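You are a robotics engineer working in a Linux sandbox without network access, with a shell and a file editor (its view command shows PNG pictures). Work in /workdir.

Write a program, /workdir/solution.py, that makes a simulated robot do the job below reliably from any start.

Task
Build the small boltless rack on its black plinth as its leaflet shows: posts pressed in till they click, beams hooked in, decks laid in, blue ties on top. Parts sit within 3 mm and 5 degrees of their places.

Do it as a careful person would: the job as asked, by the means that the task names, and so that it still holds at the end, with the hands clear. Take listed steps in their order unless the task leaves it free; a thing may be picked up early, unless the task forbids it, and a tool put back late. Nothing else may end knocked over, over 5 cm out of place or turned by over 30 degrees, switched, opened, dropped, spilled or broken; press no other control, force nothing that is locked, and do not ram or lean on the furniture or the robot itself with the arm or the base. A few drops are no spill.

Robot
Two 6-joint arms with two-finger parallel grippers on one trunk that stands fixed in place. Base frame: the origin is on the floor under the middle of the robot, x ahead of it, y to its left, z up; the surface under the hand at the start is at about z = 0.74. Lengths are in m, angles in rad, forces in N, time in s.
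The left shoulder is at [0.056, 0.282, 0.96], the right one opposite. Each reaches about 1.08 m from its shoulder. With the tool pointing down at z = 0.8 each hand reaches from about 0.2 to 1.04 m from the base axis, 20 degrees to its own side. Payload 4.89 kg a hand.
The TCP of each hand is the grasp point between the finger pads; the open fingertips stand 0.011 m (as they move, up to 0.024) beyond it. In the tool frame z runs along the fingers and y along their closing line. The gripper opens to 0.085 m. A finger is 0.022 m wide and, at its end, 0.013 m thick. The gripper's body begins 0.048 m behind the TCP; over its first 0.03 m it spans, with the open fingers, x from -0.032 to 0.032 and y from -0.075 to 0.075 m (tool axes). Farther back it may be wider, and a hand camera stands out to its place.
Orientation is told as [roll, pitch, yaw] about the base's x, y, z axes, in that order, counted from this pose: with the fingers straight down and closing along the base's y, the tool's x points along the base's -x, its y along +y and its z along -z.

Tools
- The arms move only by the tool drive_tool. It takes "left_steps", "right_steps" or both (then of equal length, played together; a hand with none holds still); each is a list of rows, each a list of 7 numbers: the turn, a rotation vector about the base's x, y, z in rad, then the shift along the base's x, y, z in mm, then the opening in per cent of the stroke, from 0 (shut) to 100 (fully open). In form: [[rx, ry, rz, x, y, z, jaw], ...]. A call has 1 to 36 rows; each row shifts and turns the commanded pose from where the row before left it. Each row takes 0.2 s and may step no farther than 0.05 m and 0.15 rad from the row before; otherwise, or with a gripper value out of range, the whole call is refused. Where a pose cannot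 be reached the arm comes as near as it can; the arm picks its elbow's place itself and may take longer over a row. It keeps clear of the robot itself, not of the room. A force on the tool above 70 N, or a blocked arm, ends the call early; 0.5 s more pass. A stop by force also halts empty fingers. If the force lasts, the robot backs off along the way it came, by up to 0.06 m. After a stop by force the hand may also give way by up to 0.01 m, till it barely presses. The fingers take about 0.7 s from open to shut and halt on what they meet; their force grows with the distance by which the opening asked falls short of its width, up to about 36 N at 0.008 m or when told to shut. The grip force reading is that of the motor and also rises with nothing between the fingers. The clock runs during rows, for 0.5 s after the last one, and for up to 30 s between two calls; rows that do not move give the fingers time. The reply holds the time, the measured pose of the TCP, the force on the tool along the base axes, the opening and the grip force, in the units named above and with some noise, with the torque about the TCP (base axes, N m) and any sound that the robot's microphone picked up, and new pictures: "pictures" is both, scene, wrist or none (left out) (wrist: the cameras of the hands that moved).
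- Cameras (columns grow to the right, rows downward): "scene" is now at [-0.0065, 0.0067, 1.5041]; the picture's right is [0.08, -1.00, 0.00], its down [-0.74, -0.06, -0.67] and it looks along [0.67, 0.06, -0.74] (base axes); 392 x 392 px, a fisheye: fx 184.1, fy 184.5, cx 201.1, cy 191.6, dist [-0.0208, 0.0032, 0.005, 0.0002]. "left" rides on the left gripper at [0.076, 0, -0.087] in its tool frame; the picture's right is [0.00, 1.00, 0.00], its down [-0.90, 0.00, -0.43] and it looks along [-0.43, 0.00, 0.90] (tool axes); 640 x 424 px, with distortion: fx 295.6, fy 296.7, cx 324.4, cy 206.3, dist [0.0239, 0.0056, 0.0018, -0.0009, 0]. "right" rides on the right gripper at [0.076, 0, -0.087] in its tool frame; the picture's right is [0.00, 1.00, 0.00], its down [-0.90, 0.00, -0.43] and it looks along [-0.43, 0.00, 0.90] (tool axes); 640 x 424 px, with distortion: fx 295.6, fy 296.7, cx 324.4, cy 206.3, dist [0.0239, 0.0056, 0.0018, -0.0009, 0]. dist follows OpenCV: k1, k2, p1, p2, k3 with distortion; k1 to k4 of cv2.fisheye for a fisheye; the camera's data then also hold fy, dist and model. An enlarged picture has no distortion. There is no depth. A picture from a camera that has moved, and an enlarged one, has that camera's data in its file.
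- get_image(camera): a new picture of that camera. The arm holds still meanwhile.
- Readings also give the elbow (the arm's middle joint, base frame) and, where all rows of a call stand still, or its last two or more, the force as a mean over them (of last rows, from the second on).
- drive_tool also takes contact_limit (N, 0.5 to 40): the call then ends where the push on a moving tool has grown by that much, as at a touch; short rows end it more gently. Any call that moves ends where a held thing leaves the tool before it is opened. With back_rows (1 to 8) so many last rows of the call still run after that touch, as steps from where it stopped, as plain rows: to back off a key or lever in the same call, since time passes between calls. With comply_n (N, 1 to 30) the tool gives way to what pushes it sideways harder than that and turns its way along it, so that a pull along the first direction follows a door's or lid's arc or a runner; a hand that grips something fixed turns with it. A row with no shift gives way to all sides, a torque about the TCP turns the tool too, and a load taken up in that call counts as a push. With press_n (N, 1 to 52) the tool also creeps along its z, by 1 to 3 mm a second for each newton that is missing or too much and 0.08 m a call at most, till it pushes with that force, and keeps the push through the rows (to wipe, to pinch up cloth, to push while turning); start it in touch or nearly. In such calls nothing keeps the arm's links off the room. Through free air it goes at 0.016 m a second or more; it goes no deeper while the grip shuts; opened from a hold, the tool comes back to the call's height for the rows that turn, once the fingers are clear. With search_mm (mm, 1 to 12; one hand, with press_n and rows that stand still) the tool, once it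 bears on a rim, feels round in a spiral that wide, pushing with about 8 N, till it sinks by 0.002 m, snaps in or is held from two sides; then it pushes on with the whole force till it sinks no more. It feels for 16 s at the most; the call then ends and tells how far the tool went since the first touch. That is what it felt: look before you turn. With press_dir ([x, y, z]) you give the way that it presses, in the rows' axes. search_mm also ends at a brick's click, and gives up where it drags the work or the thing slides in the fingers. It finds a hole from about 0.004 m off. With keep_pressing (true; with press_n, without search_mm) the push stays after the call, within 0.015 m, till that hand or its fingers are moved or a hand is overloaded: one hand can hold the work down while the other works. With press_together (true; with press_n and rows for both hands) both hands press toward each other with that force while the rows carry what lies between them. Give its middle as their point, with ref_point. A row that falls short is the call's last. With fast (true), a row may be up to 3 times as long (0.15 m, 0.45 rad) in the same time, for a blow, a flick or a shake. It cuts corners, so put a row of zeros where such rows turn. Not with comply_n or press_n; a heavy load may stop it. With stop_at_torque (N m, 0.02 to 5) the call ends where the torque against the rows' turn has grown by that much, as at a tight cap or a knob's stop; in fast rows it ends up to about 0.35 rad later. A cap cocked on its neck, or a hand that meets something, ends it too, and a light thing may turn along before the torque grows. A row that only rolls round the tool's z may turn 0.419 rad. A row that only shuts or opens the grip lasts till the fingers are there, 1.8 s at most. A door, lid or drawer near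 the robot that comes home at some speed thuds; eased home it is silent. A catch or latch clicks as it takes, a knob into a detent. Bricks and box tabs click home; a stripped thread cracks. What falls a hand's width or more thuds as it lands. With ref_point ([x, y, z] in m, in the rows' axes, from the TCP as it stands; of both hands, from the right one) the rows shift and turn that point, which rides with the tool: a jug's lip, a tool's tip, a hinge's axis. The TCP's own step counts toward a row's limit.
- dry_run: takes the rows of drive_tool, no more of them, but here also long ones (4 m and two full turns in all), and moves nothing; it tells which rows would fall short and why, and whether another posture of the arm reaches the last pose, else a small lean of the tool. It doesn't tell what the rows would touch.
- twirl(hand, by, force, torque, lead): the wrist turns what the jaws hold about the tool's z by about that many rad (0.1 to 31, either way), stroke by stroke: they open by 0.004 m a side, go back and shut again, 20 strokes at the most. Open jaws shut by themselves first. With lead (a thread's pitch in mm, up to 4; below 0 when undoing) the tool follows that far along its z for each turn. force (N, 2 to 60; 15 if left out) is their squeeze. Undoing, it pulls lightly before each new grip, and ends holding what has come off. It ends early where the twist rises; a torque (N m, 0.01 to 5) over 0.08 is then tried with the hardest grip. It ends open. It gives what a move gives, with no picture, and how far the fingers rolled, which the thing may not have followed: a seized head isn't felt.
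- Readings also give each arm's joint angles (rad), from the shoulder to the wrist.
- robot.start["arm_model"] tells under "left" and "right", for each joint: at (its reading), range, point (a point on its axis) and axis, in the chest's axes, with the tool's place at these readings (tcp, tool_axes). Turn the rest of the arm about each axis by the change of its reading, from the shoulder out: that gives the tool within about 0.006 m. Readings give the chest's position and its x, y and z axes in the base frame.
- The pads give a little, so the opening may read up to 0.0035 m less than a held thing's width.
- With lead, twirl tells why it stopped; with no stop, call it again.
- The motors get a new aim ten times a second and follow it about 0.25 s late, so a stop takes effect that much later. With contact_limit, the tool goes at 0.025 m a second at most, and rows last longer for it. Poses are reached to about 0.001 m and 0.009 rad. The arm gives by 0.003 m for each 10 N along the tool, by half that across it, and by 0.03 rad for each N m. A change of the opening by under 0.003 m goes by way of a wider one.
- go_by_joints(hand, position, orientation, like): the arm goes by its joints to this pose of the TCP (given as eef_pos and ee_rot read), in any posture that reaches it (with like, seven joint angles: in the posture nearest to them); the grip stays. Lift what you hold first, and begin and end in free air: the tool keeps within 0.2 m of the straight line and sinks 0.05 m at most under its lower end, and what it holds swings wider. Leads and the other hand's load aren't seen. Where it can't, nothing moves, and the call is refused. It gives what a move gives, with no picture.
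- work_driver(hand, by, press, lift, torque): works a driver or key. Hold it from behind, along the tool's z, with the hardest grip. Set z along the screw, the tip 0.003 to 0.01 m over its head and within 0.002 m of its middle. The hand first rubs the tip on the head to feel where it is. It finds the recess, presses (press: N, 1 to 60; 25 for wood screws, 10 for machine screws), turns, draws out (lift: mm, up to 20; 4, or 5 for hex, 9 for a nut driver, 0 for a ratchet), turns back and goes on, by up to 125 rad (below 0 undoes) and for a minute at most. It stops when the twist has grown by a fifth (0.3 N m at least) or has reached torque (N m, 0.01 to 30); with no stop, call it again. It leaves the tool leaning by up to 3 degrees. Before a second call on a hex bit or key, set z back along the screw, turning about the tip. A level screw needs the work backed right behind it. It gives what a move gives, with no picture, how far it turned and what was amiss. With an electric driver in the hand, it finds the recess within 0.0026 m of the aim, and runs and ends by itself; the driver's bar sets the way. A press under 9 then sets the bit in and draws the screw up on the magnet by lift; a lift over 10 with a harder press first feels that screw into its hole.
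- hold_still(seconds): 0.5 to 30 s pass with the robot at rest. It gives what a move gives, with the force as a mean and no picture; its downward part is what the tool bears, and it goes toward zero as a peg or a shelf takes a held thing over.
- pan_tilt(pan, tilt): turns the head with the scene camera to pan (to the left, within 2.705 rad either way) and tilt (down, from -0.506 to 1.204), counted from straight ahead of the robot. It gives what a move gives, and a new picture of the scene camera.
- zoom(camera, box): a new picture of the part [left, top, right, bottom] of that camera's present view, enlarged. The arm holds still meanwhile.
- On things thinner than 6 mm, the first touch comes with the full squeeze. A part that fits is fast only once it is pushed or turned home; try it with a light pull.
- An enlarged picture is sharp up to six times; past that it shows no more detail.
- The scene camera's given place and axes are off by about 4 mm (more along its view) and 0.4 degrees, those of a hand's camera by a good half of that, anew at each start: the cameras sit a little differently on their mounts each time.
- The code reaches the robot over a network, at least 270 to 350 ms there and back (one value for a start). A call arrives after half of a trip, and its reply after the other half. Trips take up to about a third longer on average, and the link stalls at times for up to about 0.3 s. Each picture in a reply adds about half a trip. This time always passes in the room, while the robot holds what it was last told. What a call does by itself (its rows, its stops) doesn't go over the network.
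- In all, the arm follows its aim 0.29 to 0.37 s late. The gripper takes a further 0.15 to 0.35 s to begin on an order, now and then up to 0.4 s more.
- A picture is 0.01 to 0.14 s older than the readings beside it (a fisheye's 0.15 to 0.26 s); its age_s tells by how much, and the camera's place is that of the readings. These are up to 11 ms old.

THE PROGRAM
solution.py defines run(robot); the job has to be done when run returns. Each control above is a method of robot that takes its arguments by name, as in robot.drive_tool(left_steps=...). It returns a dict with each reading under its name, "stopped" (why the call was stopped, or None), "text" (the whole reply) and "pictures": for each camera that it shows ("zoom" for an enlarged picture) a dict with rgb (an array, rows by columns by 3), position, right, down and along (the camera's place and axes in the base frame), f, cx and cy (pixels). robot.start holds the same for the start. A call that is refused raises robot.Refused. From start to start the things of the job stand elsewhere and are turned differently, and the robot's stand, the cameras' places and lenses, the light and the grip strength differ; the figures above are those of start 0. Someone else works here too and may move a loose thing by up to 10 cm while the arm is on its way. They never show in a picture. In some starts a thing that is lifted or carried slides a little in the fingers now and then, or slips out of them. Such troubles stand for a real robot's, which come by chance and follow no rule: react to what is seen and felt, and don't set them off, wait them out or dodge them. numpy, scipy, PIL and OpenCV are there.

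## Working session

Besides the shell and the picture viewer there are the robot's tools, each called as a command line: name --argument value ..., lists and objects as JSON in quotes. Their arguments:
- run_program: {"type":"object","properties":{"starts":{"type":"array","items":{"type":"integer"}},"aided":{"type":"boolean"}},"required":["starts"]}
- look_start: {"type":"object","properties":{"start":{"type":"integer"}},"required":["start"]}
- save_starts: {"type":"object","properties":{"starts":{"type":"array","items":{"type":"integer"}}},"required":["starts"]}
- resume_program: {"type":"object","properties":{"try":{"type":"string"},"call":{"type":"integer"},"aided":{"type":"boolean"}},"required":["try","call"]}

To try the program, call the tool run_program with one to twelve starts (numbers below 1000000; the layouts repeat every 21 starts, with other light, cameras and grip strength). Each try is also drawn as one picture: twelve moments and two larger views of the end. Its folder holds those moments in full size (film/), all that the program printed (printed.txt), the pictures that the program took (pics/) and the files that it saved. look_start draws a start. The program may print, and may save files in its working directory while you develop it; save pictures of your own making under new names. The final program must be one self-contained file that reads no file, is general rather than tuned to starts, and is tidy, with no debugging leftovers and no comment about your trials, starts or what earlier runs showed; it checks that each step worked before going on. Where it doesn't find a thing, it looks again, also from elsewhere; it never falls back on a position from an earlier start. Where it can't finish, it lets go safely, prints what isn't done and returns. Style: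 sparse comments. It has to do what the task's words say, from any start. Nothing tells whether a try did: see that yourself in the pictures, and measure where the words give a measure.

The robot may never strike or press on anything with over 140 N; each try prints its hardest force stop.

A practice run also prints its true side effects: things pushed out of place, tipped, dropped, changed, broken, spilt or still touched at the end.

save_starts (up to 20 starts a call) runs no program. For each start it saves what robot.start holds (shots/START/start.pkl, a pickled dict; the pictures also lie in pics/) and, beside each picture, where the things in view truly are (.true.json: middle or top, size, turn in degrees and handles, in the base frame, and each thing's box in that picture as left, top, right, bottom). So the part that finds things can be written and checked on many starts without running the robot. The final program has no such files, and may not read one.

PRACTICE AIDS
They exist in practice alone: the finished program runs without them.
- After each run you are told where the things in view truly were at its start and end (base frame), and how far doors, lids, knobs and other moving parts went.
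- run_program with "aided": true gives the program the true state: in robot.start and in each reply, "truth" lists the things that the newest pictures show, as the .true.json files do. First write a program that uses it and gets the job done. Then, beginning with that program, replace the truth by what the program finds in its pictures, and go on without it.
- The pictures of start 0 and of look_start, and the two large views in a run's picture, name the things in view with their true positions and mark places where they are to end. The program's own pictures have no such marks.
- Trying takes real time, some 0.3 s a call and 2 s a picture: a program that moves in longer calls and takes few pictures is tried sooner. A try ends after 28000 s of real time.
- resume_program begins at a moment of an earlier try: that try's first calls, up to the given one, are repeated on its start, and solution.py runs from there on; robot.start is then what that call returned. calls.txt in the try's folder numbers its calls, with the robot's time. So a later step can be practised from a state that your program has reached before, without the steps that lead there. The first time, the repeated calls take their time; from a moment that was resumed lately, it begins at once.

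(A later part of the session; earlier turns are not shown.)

View /workdir/dev/m.png

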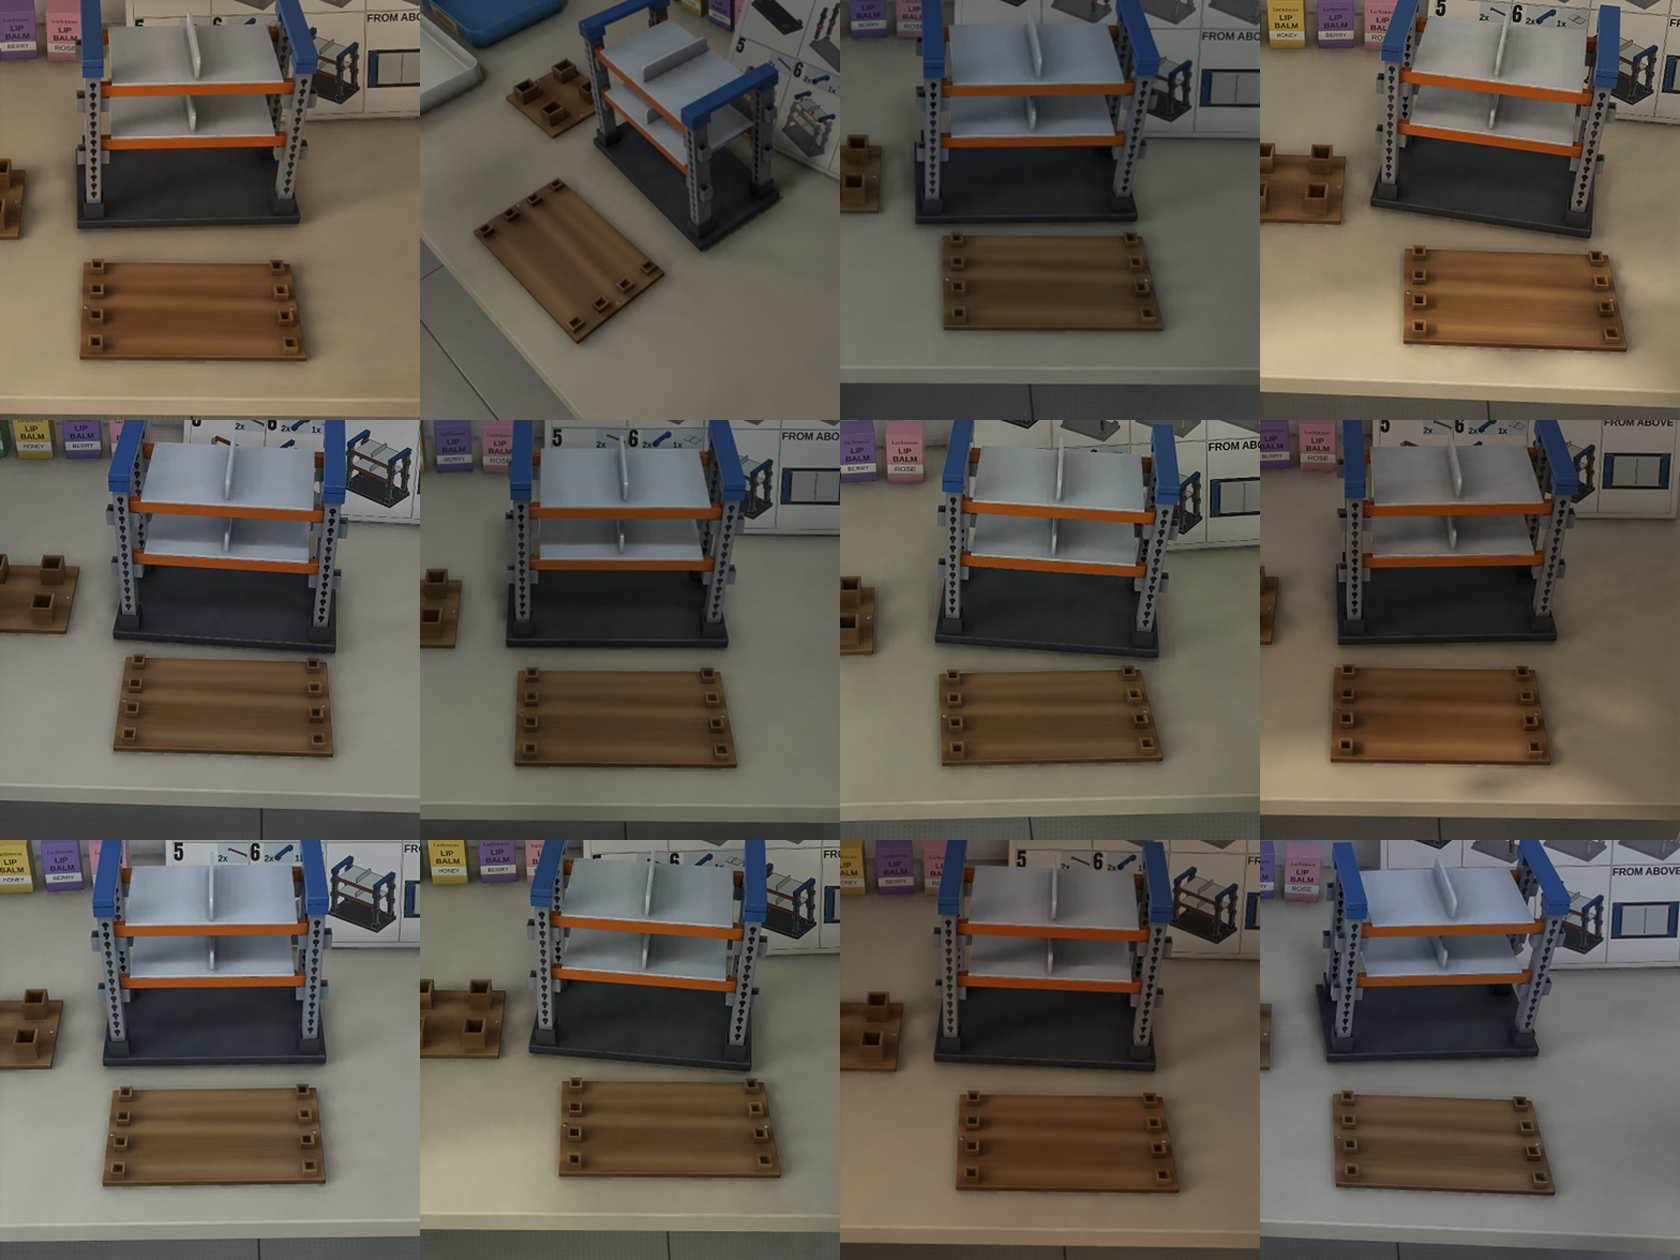

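```bash
cd /workdir && cmp solution.py dev/solution_final_033.py && echo same && wc -l solution.py && ls && cat dev/ends.py && tail -40 dev/ends.txt
```

```text
same
2028 solution.py
dev
pics
runs
shots
solution.py
src
src_029
src_030
start0
import numpy as np
PL={'p':[(x,y,859) for x in(-110,110) for y in(-52,52)],'b':[(0,y,z) for y in(-52,52) for z in(850,920)],'d':[(0,0,873),(0,0,943)],'t':[(-110,0,960),(110,0,960)]}
for l in open('/workdir/dev/ends.txt'):
    s,rest=l.split(None,1); it=[(w.split()[0],np.array(w.split()[1:],float)) for w in rest.split(';')]
    P=it[0][1]; a=np.radians(P[3]); R=np.array([[np.cos(a),np.sin(a)],[-np.sin(a),np.cos(a)]]); used=set(); D=[];A=[]
    for k,v in it[1:]:
        q=np.r_[R@(v[:2]-P[:2]),v[2]]; d=np.linalg.norm(np.array(PL[k])-q,axis=1); used.add((k,d.argmin())); D.append(d.min()); A.append(abs((v[3]-P[3]+90)%180-90))
    print(s,len(used),'places filled; worst %.1f mm, %.0f deg'%(max(D),max(A)))
200 P 911 -89 759 -87; b 963 -87 850 -88; b 859 -91 850 92; d 911 -89 943 -88; b 859 -91 920 92; b 963 -86 920 93; d 911 -88 873 92; t 916 -198 960 92; t 907 21 960 93; p 958 23 859 93; p 968 -196 859 93; p 864 -201 859 -87; p 854 19 859 -87
201 P 727 72 759 -140; b 760 32 920 -140; b 693 112 920 -140; d 727 72 943 -140; b 693 113 850 -140; b 760 32 850 -140; d 726 73 873 -140; t 643 2 960 -140; t 811 143 960 -140; p 844 103 859 -140; p 676 -38 859 40; p 609 42 859 40; p 778 183 859 40
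202 P 871 -118 759 -89; b 924 -117 850 91; b 819 -119 920 91; d 871 -118 943 -89; b 924 -116 920 91; b 819 -119 850 91; d 871 -118 873 91; t 869 -8 960 91; t 874 -228 960 -89; p 822 -229 859 91; p 921 -7 859 91; p 817 -9 859 90; p 926 -227 859 -89
203 P 897 -119 759 -100; b 949 -128 850 -100; b 846 -109 850 -100; d 897 -119 943 80; b 948 -128 920 -100; b 846 -110 920 80; d 897 -120 873 -100; t 879 -227 960 -100; t 916 -10 960 -100; p 968 -19 859 80; p 865 -1 859 -100; p 930 -236 859 81; p 827 -218 859 81
204 P 873 14 759 -93; b 924 11 850 87; b 925 11 920 -93; d 872 14 943 -93; b 820 17 920 87; b 821 17 850 87; d 873 14 873 -93; t 880 124 960 87; t 867 -95 960 87; p 814 -93 859 86; p 827 127 859 86; p 918 -99 859 -93; p 931 121 859 -94
205 P 890 -85 759 -90; b 942 -86 850 90; b 942 -86 920 90; d 890 -85 943 -90; b 838 -86 920 -90; b 838 -86 850 -90; d 890 -85 873 90; t 890 -195 960 -90; t 890 24 960 -90; p 942 25 859 90; p 942 -195 859 91; p 838 -195 859 90; p 838 25 859 90
206 P 936 -156 759 -98; b 885 -148 850 82; b 885 -148 920 -98; d 936 -156 873 -98; b 987 -163 920 82; b 988 -163 850 82; d 935 -156 943 -98; t 921 -264 960 -98; t 951 -47 960 -98; p 972 -272 859 83; p 900 -39 859 -98; p 1003 -54 859 -98; p 869 -257 859 82
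207 P 894 -100 759 -87; b 842 -102 920 -88; b 945 -98 920 92; d 894 -100 873 -87; b 842 -103 850 -87; b 946 -98 850 -87; d 893 -101 943 -87; t 899 -210 960 93; t 888 10 960 92; p 837 7 859 -86; p 950 -208 859 93; p 941 12 859 -87; p 846 -212 859 93
208 P 890 15 759 -90; b 942 15 920 90; b 838 15 920 -90; d 890 15 873 -90; b 942 15 850 90; b 838 14 850 -90; d 889 14 943 90; t 890 124 960 -90; t 890 -95 960 -90; p 942 125 859 -90; p 838 -95 859 -90; p 838 125 859 -90; p 942 -95 859 90
209 P 882 -67 759 -97; b 831 -61 920 83; b 934 -73 920 -97; d 882 -67 943 -96; b 830 -61 850 83; b 933 -73 850 83; d 882 -67 873 83; t 870 -176 960 -97; t 895 42 960 84; p 817 -170 859 -97; p 921 -182 859 -96; p 843 48 859 84; p 946 36 859 84
210 P 898 -72 759 -93; b 950 -74 850 -93; b 846 -70 920 -93; d 898 -73 943 -93; b 950 -74 920 87; b 846 -69 850 87; d 898 -73 873 -93; t 893 -182 960 -93; t 904 38 960 87; p 841 -179 859 -93; p 944 -184 859 -92; p 852 41 859 87; p 956 35 859 -93
211 P 916 -188 759 -85; b 968 -183 850 -85; b 864 -193 850 -85; d 916 -188 873 95; b 967 -184 920 95; b 864 -192 920 95; d 915 -188 943 -85; t 907 -78 960 95; t 925 -297 960 -85; p 958 -74 859 -85; p 977 -293 859 96; p 854 -83 859 95; p 873 -302 859 -85
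```

run_program --starts '[212,213,214,215,216]'

```text
start 212: the program ran to its end; ended at 1588 s after 679 calls; force stops 0; side effects: none; picture: runs/034_start212/film.png
truly, at the start (base frame, m): rack plinth middle [0.894, -0.173, 0.759], turned -77.0 degrees; rack beam middle [0.654, -0.185, 0.761], turned -90.0 degrees; rack beam middle [0.691, -0.185, 0.761], turned -90.0 degrees; rack deck middle [0.708, -0.436, 0.757], turned -168.0 degrees; rack beam middle [0.728, -0.185, 0.761], turned -90.0 degrees; rack beam middle [0.765, -0.185, 0.761], turned -90.0 degrees; rack deck middle [0.881, -0.431, 0.757], turned -91.0 degrees; end tie middle [0.683, 0.004, 0.75], turned 81.0 degrees; end tie middle [0.717, 0.148, 0.75], turned -85.0 degrees; rack post middle [0.876, 0.07, 0.85], turned 149.0 degrees; rack post middle [0.991, 0.146, 0.842], turned 129.0 degrees; rack post middle [0.663, 0.092, 0.842], turned -148.0 degrees; rack post middle [0.767, 0.085, 0.842], turned 38.0 degrees; white tray middle [0.73, 0.34, 0.76], turned -90.0 degrees
truly, at the end (base frame, m): rack plinth middle [0.894, -0.173, 0.759], turned -77.0 degrees; rack beam middle [0.843, -0.184, 0.92], turned 103.0 degrees; rack beam middle [0.944, -0.161, 0.92], turned 103.0 degrees; rack deck middle [0.893, -0.174, 0.873], turned -77.0 degrees; rack beam middle [0.843, -0.184, 0.85], turned 103.0 degrees; rack deck middle [0.893, -0.174, 0.943], turned -77.0 degrees; end tie middle [0.87, -0.066, 0.96], turned 103.0 degrees; end tie middle [0.918, -0.281, 0.96], turned -77.0 degrees; rack post middle [0.92, -0.054, 0.859], turned 103.0 degrees; rack post middle [0.819, -0.077, 0.859], turned 103.0 degrees; rack post middle [0.867, -0.292, 0.859],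 turned -78.0 degrees; rack post middle [0.969, -0.269, 0.859], turned 103.0 degrees
Setback: the beam does not go in
Setback: the tie is not where it was
The rack is built.

start 213: the program ran to its end; ended at 1338 s after 580 calls; force stops 0; side effects: none; picture: runs/034_start213/film.png
truly, at the start (base frame, m): rack plinth middle [0.764, 0.016, 0.759], turned -134.0 degrees; rack beam middle [0.586, 0.2, 0.753], turned 41.0 degrees; rack beam middle [0.641, 0.158, 0.761], turned -135.0 degrees; rack deck middle [0.467, -0.029, 0.757], turned 133.0 degrees; rack beam middle [0.667, 0.132, 0.761], turned -135.0 degrees; rack beam middle [0.693, 0.106, 0.761], turned -135.0 degrees; rack deck middle [0.607, -0.233, 0.757], turned -53.0 degrees; end tie middle [0.765, 0.306, 0.75], turned 89.0 degrees; end tie middle [0.834, 0.243, 0.75], turned 127.0 degrees; rack post middle [0.851, 0.372, 0.842], turned -153.0 degrees; rack post middle [1.103, 0.169, 0.843], turned 145.0 degrees; rack post middle [0.828, 0.095, 0.766], turned -60.0 degrees; rack post middle [0.906, -0.04, 0.842], turned 112.0 degrees
truly, at the end (base frame, m): rack plinth middle [0.764, 0.016, 0.759], turned -134.0 degrees; rack beam middle [0.802, -0.021, 0.85], turned 46.0 degrees; rack beam middle [0.802, -0.021, 0.92], turned -134.0 degrees; rack deck middle [0.765, 0.016, 0.873], turned 46.0 degrees; rack beam middle [0.727, 0.052, 0.92], turned -134.0 degrees; rack beam middle [0.727, 0.052, 0.85], turned -134.0 degrees; rack deck middle [0.764, 0.015, 0.943], turned -134.0 degrees; end tie middle [0.688, -0.064, 0.96], turned 46.0 degrees; end tie middle [0.841, 0.094, 0.96], turned 46.0 degrees; rack post middle [0.65, -0.027, 0.859], turned -135.0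 degrees; rack post middle [0.803, 0.131, 0.859], turned -134.0 degrees; rack post middle [0.878, 0.059, 0.859], turned 46.0 degrees; rack post middle [0.725, -0.1, 0.859], turned 46.0 degrees
Setback: the post slipped out of the fingers
Setback: the post slipped out of the fingers
The rack is built.

start 214: the program ran to its end; ended at 1485 s after 621 calls; force stops 0; side effects: none; picture: runs/034_start214/film.png
truly, at the start (base frame, m): rack plinth middle [0.89, -0.135, 0.759], turned -90.0 degrees; rack beam middle [0.597, -0.093, 0.745], turned 94.0 degrees; rack beam middle [0.691, -0.135, 0.761], turned -90.0 degrees; rack deck middle [0.708, -0.375, 0.757], turned 53.0 degrees; rack beam middle [0.728, -0.135, 0.761], turned -90.0 degrees; rack beam middle [0.996, -0.113, 0.753], turned -89.0 degrees; rack deck middle [0.89, -0.39, 0.757], turned -92.0 degrees; end tie middle [0.67, 0.115, 0.75], turned 3.0 degrees; end tie middle [0.74, 0.115, 0.75], turned -2.0 degrees; rack post middle [0.625, 0.074, 0.842], turned -118.0 degrees; rack post middle [0.888, 0.12, 0.85], turned 108.0 degrees; rack post middle [0.901, 0.232, 0.842], turned -146.0 degrees; rack post middle [0.799, 0.057, 0.842], turned -37.0 degrees; white tray middle [0.73, 0.39, 0.76], turned -90.0 degrees
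truly, at the end (base frame, m): rack plinth middle [0.89, -0.135, 0.759], turned -90.0 degrees; rack beam middle [0.942, -0.135, 0.85], turned 90.0 degrees; rack beam middle [0.942, -0.135, 0.92], turned 90.0 degrees; rack deck middle [0.89, -0.136, 0.873], turned 90.0 degrees; rack beam middle [0.838, -0.135, 0.85], turned -90.0 degrees; rack beam middle [0.838, -0.135, 0.92], turned -90.0 degrees; rack deck middle [0.889, -0.135, 0.943], turned -90.0 degrees; end tie middle [0.89, -0.025, 0.96], turned 90.0 degrees; end tie middle [0.89, -0.245, 0.96], turned -90.0 degrees; rack post middle [0.838, -0.245, 0.859], turned -90.0 degrees; rack post middle [0.942, -0.025, 0.859], turned 90.0 degrees; rack post middle [0.838, -0.025, 0.859], turned -90.0 degrees; rack post middle [0.942, -0.245, 0.859], turned -89.0 degrees
Setback: no place to put the beam down
Setback: no place to put the beam down
Setback: no place to put the beam down
The rack is built.

start 215: the program ran to its end; ended at 1240 s after 533 calls; force stops 0; side effects: none; picture: runs/034_start215/film.png
truly, at the start (base frame, m): rack plinth middle [0.758, -0.019, 0.759], turned -139.0 degrees; rack beam middle [0.595, 0.174, 0.759], turned 47.0 degrees; rack beam middle [0.641, 0.158, 0.761], turned -135.0 degrees; rack deck middle [0.448, -0.038, 0.757], turned -131.0 degrees; rack beam middle [0.667, 0.132, 0.761], turned -135.0 degrees; rack beam middle [0.693, 0.106, 0.761], turned -135.0 degrees; rack deck middle [0.546, -0.148, 0.757], turned -134.0 degrees; end tie middle [0.812, 0.388, 0.75], turned 124.0 degrees; end tie middle [0.823, 0.318, 0.75], turned 140.0 degrees; rack post middle [0.888, 0.114, 0.842], turned -85.0 degrees; rack post middle [1.044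, 0.173, 0.842], turned -53.0 degrees; rack post middle [0.892, 0.311, 0.842], turned 105.0 degrees; rack post middle [0.955, -0.014, 0.842], turned 123.0 degrees; counter rack leaflet middle [0.839, -0.252, 0.873], turned -129.0 degrees
truly, at the end (base frame, m): rack plinth middle [0.758, -0.019, 0.759], turned -139.0 degrees; rack beam middle [0.792, -0.059, 0.85], turned 41.0 degrees; rack beam middle [0.792, -0.059, 0.92], turned -139.0 degrees; rack deck middle [0.758, -0.019, 0.943], turned -139.0 degrees; rack beam middle [0.724, 0.02, 0.92], turned -139.0 degrees; rack beam middle [0.724, 0.02, 0.85], turned -139.0 degrees; rack deck middle [0.759, -0.019, 0.873], turned -139.0 degrees; end tie middle [0.675, -0.091, 0.96], turned 41.0 degrees; end tie middle [0.841, 0.052, 0.96], turned 41.0 degrees; rack post middle [0.807, 0.092, 0.859], turned -139.0 degrees; rack post middle [0.875, 0.013, 0.859], turned 41.0 degrees; rack post middle [0.641, -0.052, 0.859], turned 41.0 degrees; rack post middle [0.709, -0.13, 0.859], turned 41.0 degrees; counter rack leaflet middle [0.839, -0.252, 0.873], turned -129.0 degrees
Setback: the tie is not where it was
The rack is built.

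start 216: the program ran to its end; ended at 1192 s after 511 calls; force stops 0; side effects: none; picture: runs/034_start216/film.png
truly, at the start (base frame, m): rack plinth middle [0.768, 0.018, 0.759], turned -141.0 degrees; rack beam middle [0.615, 0.184, 0.761], turned -135.0 degrees; rack beam middle [0.641, 0.158, 0.761], turned -135.0 degrees; rack deck middle [0.491, -0.071, 0.757], turned -135.0 degrees; rack beam middle [0.667, 0.132, 0.761], turned -135.0 degrees; rack beam middle [0.693, 0.106, 0.761], turned -135.0 degrees; rack deck middle [0.596, -0.181, 0.757], turned -142.0 degrees; end tie middle [0.781, 0.313, 0.75], turned -96.0 degrees; end tie middle [0.856, 0.386, 0.75], turned -117.0 degrees; rack post middle [0.943, 0.318, 0.843], turned 166.0 degrees; rack post middle [1.11, 0.209, 0.842], turned 24.0 degrees; rack post middle [0.651, 0.277, 0.842], turned -157.0 degrees; rack post middle [0.97, 0.038, 0.842], turned -138.0 degrees; counter rack leaflet middle [0.851, -0.207, 0.873], turned -131.0 degrees
truly, at the end (base frame, m): rack plinth middle [0.768, 0.018, 0.759], turned -141.0 degrees; rack beam middle [0.735, 0.058, 0.92], turned -141.0 degrees; rack beam middle [0.801, -0.022, 0.92], turned -141.0 degrees; rack deck middle [0.768, 0.018, 0.943], turned -140.0 degrees; rack beam middle [0.736, 0.058, 0.85], turned -141.0 degrees; rack beam middle [0.801, -0.022, 0.85], turned -141.0 degrees; rack deck middle [0.768, 0.018, 0.873], turned -141.0 degrees; end tie middle [0.683, -0.052, 0.96], turned -141.0 degrees; end tie middle [0.853, 0.088, 0.96], turned -141.0 degrees; rack post middle [0.82, 0.128, 0.859], turned -141.0 degrees; rack post middle [0.886, 0.047, 0.859], turned 40.0 degrees; rack post middle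 [0.65, -0.012, 0.859], turned -141.0 degrees; rack post middle [0.716, -0.092, 0.859], turned -140.0 degrees; counter rack leaflet middle [0.822, -0.241, 0.873], turned -127.0 degrees
The rack is built.
```

View /workdir/runs/034_start212/film.png

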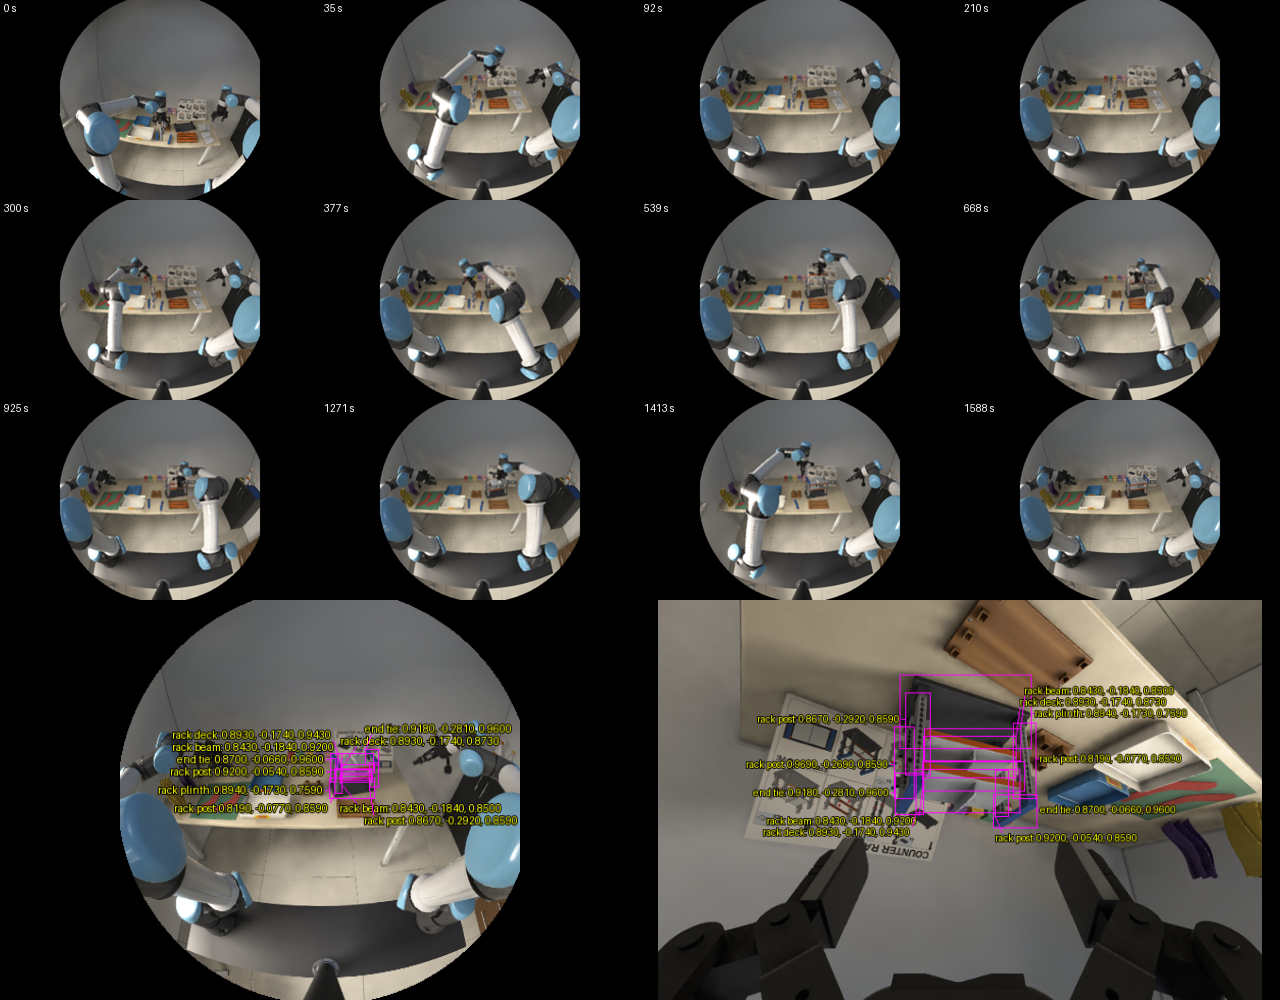

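View /workdir/runs/034_start216/film.png

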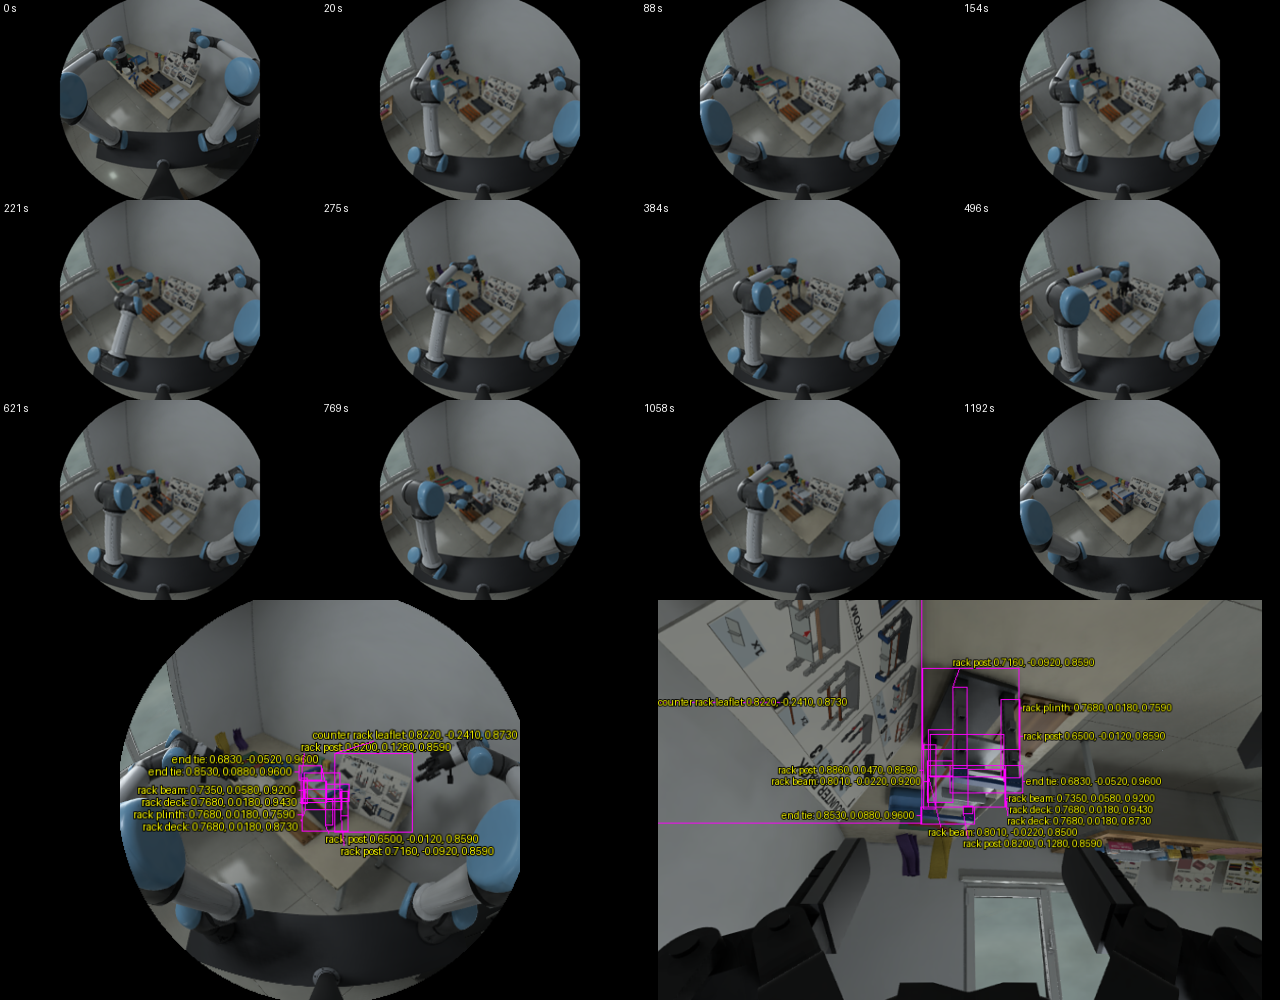

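```bash
cd /workdir && ls runs/034_start212 runs/034_start212/film && ls runs/034_start212/pics | wc -l && cat runs/034_start212/printed.txt && ls runs/034_start216/film && ls dev src
```

```text
runs/034_start212:
calls.txt
film
film.png
pics
printed.txt
solution.py

runs/034_start212/film:
00_0s.png
01_35s.png
02_92s.png
03_210s.png
04_300s.png
05_377s.png
06_539s.png
07_668s.png
08_925s.png
09_1271s.png
10_1413s.png
11_1588s.png
544
Setback: the beam does not go in
Setback: the tie is not where it was
The rack is built.
00_0s.png
01_20s.png
02_88s.png
03_154s.png
04_221s.png
05_275s.png
06_384s.png
07_496s.png
08_621s.png
09_769s.png
10_1058s.png
11_1192s.png
dev:
aid.py
arm0.py
ba.py
ba2.py
base.py
c1.py
d1.py
d2.py
d3.py
dr.sh
drill.py
e1.py
e2.py
e3.py
ed.py
ends.py
ends.txt
f1.py
f2.py
f3.py
f4.py
final.py
lay.py
lint.py
log.py
m.png
m2.png
meas.py
mk.sh
mont.py
ov.py
p1.py
p2.py
p3.py
q1.py
q10.py
q11.py
q12.py
q13.py
q14.py
q15.py
q16.py
q17.py
q2.py
q20.py
q21.py
q22.py
q23.py
q24.py
q25.py
q26.py
q3.py
q4.py
q5.py
q6.py
q7.py
q8.py
q9.py
res.py
showlog.py
solution_final_033.py
sv.py
t1.py
t2.py
t3.py
t4.py
t5.py
t6.py
t7.py
tools.py

src:
10_geom.py
20_shapes.py
30_vision.py
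40_body.py
50_grasps.py
60_robot.py
70_find.py
75_moves.py
78_plan.py
80_job.py
```

```bash
cd /workdir && ls runs/034_start212/pics | grep png | tail -30; echo; head -c 1500 runs/034_start216/calls.txt; echo; ls runs/034_start216/pics | grep png | tr '\n' ' '; echo; cat dev/mont.py
```

```text
658_left.png
662_right.png
664_right.png
666_left.png
667_right.png
670_right.png
671_zoom.png
672_zoom.png
681_right.png
682_zoom.png
683_zoom.png
689_right.png
690_zoom.png
691_zoom.png
698_right.png
699_zoom.png
700_zoom.png
703_right.png
704_zoom.png
705_zoom.png
710_zoom.png
711_zoom.png
712_zoom.png
714_left.png
716_left.png
718_left.png
722_right.png
724_right.png
727_left.png
728_right.png

1 3.5 s drive_tool
2 7.3 s drive_tool
3 8.8 s pan_tilt
4 9.2 s zoom
5 10.6 s drive_tool
6 11.9 s drive_tool
7 13.9 s zoom
8 14.4 s zoom
9 14.8 s zoom
10 18.9 s drive_tool
11 20.0 s drive_tool
12 23.9 s drive_tool
13 25.1 s drive_tool
14 31.1 s drive_tool
15 32.2 s drive_tool
16 37.2 s drive_tool
17 42.9 s drive_tool
18 44.0 s drive_tool
19 47.6 s drive_tool
20 48.8 s drive_tool
21 52.7 s drive_tool
22 54.1 s drive_tool
23 55.2 s drive_tool
24 56.6 s drive_tool
25 88.0 s hold_still
26 115.8 s hold_still
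27 135.3 s drive_tool
28 136.6 s drive_tool
29 142.1 s drive_tool
30 143.2 s drive_tool
31 147.8 s drive_tool
32 149.2 s drive_tool
33 150.4 s drive_tool
34 154.1 s drive_tool
35 155.3 s drive_tool
36 160.5 s drive_tool
37 164.9 s drive_tool
38 166.1 s drive_tool
39 169.8 s drive_tool
40 171.0 s drive_tool
41 176.4 s drive_tool
42 208.5 s drive_tool
43 215.0 s drive_tool
44 216.1 s drive_tool
45 216.6 s zoom
46 217.1 s zoom
47 220.7 s drive_tool
48 222.0 s drive_tool
49 224.3 s drive_tool
50 226.1 s drive_tool
51 228.3 s drive_tool
52 233.1 s drive_tool
53 234.2 s drive_tool
54 234.7 s zoom
55 235.2 s zoom
56 238.3 s drive_tool
57 239.6 s drive_tool
58 240.9 s drive_tool
59 242.3 s drive_tool
60 244.2 s drive_tool
61 245.4 s drive_tool
62 245.9 s zoom
63 246.4 s zoom
64 249.5 s drive_tool
65 250.9 s drive_tool
66 252.2 s drive_tool
67 253.6 s drive_tool
68 257.9 s drive_tool
69 259.7 s drive_tool
70 263.1 s drive_tool
71 264.3 s drive_tool
72 264.8 s zoom
73 265.2 s zoom
74 268
000_left.png 000_right.png 000_scene.png 004_scene.png 005_zoom.png 006_left.png 007_right.png 008_zoom.png 010_zoom.png 011_zoom.png 013_left.png 016_left.png 019_left.png 024_right.png 026_right.png 031_left.png 032_right.png 039_left.png 041_left.png 045_left.png 048_left.png 052_right.png 054_right.png 060_left.png 061_zoom.png 062_zoom.png 071_left.png 072_zoom.png 073_zoom.png 079_left.png 080_zoom.png 082_zoom.png 091_left.png 092_zoom.png 093_zoom.png 103_left.png 104_zoom.png 105_zoom.png 112_left.png 113_zoom.png 114_zoom.png 121_left.png 122_zoom.png 123_zoom.png 132_left.png 133_zoom.png 134_zoom.png 138_left.png 139_zoom.png 140_zoom.png 147_left.png 149_zoom.png 150_zoom.png 154_left.png 155_zoom.png 156_zoom.png 164_left.png 165_zoom.png 166_zoom.png 169_left.png 170_zoom.png 171_zoom.png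 179_left.png 180_zoom.png 181_zoom.png 186_left.png 187_zoom.png 188_zoom.png 196_left.png 197_zoom.png 198_zoom.png 202_left.png 203_zoom.png 204_zoom.png 213_left.png 214_zoom.png 215_zoom.png 219_left.png 220_zoom.png 221_zoom.png 229_left.png 230_zoom.png 232_zoom.png 239_left.png 240_zoom.png 241_zoom.png 244_left.png 245_zoom.png 246_zoom.png 250_left.png 251_zoom.png 252_zoom.png 258_left.png 259_zoom.png 260_zoom.png 264_left.png 265_zoom.png 266_zoom.png 272_left.png 273_zoom.png 274_zoom.png 281_left.png 282_zoom.png 283_zoom.png 286_left.png 288_zoom.png 289_zoom.png 294_right.png 295_zoom.png 296_zoom.png 305_right.png 306_zoom.png 307_zoom.png 311_right.png 312_zoom.png 313_zoom.png 318_right.png 319_zoom.png 320_zoom.png 326_right.png 327_zoom.png 328_zoom.png 331_right.png 332_zoom.png 333_zoom.png 339_left.png 340_zoom.png 341_zoom.png 350_left.png 351_zoom.png 352_zoom.png 358_left.png 359_zoom.png 360_zoom.png 366_left.png 367_zoom.png 368_zoom.png 376_left.png 377_zoom.png 378_zoom.png 381_left.png 382_zoom.png 383_zoom.png 386_left.png 387_zoom.png 389_zoom.png 395_left.png 396_zoom.png 397_zoom.png 401_left.png 402_zoom.png 403_zoom.png 408_left.png 409_zoom.png 410_zoom.png 418_left.png 419_zoom.png 420_zoom.png 423_left.png 424_zoom.png 425_zoom.png 428_left.png 429_zoom.png 430_zoom.png 437_left.png 438_zoom.png 439_zoom.png 446_left.png 447_zoom.png 448_zoom.png 452_left.png 453_zoom.png 454_zoom.png 458_left.png 459_zoom.png 460_zoom.png 463_left.png 464_zoom.png 465_zoom.png 469_left.png 470_zoom.png 471_zoom.png 477_left.png 478_zoom.png 479_zoom.png 483_left.png 484_zoom.png 485_zoom.png 492_left.png 493_zoom.png 494_zoom.png 497_left.png 498_zoom.png 499_zoom.png 503_left.png 504_zoom.png 505_zoom.png 511_left.png 512_zoom.png 513_zoom.png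 518_left.png 519_zoom.png 520_zoom.png 527_left.png 528_zoom.png 529_zoom.png 533_left.png 534_zoom.png 535_zoom.png 539_zoom.png 540_zoom.png 541_zoom.png 543_left.png 545_left.png 547_left.png 550_right.png 552_right.png 554_left.png 555_right.png 
import sys, cv2, numpy as np
def mont(files, cols, out, w=None):
    ims=[cv2.imread(f) if isinstance(f,str) else f for f in files]
    if w: ims=[cv2.resize(i,(w,int(i.shape[0]*w/i.shape[1])),interpolation=cv2.INTER_AREA if w<i.shape[1] else cv2.INTER_CUBIC) for i in ims]
    H=max(i.shape[0] for i in ims); W=max(i.shape[1] for i in ims)
    rows=(len(ims)+cols-1)//cols
    o=np.zeros((rows*H,cols*W,3),np.uint8)
    for k,i in enumerate(ims):
        o[(k//cols)*H:(k//cols)*H+i.shape[0],(k%cols)*W:(k%cols)*W+i.shape[1]]=i
    cv2.imwrite(out,o)
if __name__=='__main__':
    mont(sys.argv[4:],int(sys.argv[2]),sys.argv[1],int(sys.argv[3]) or None)
```

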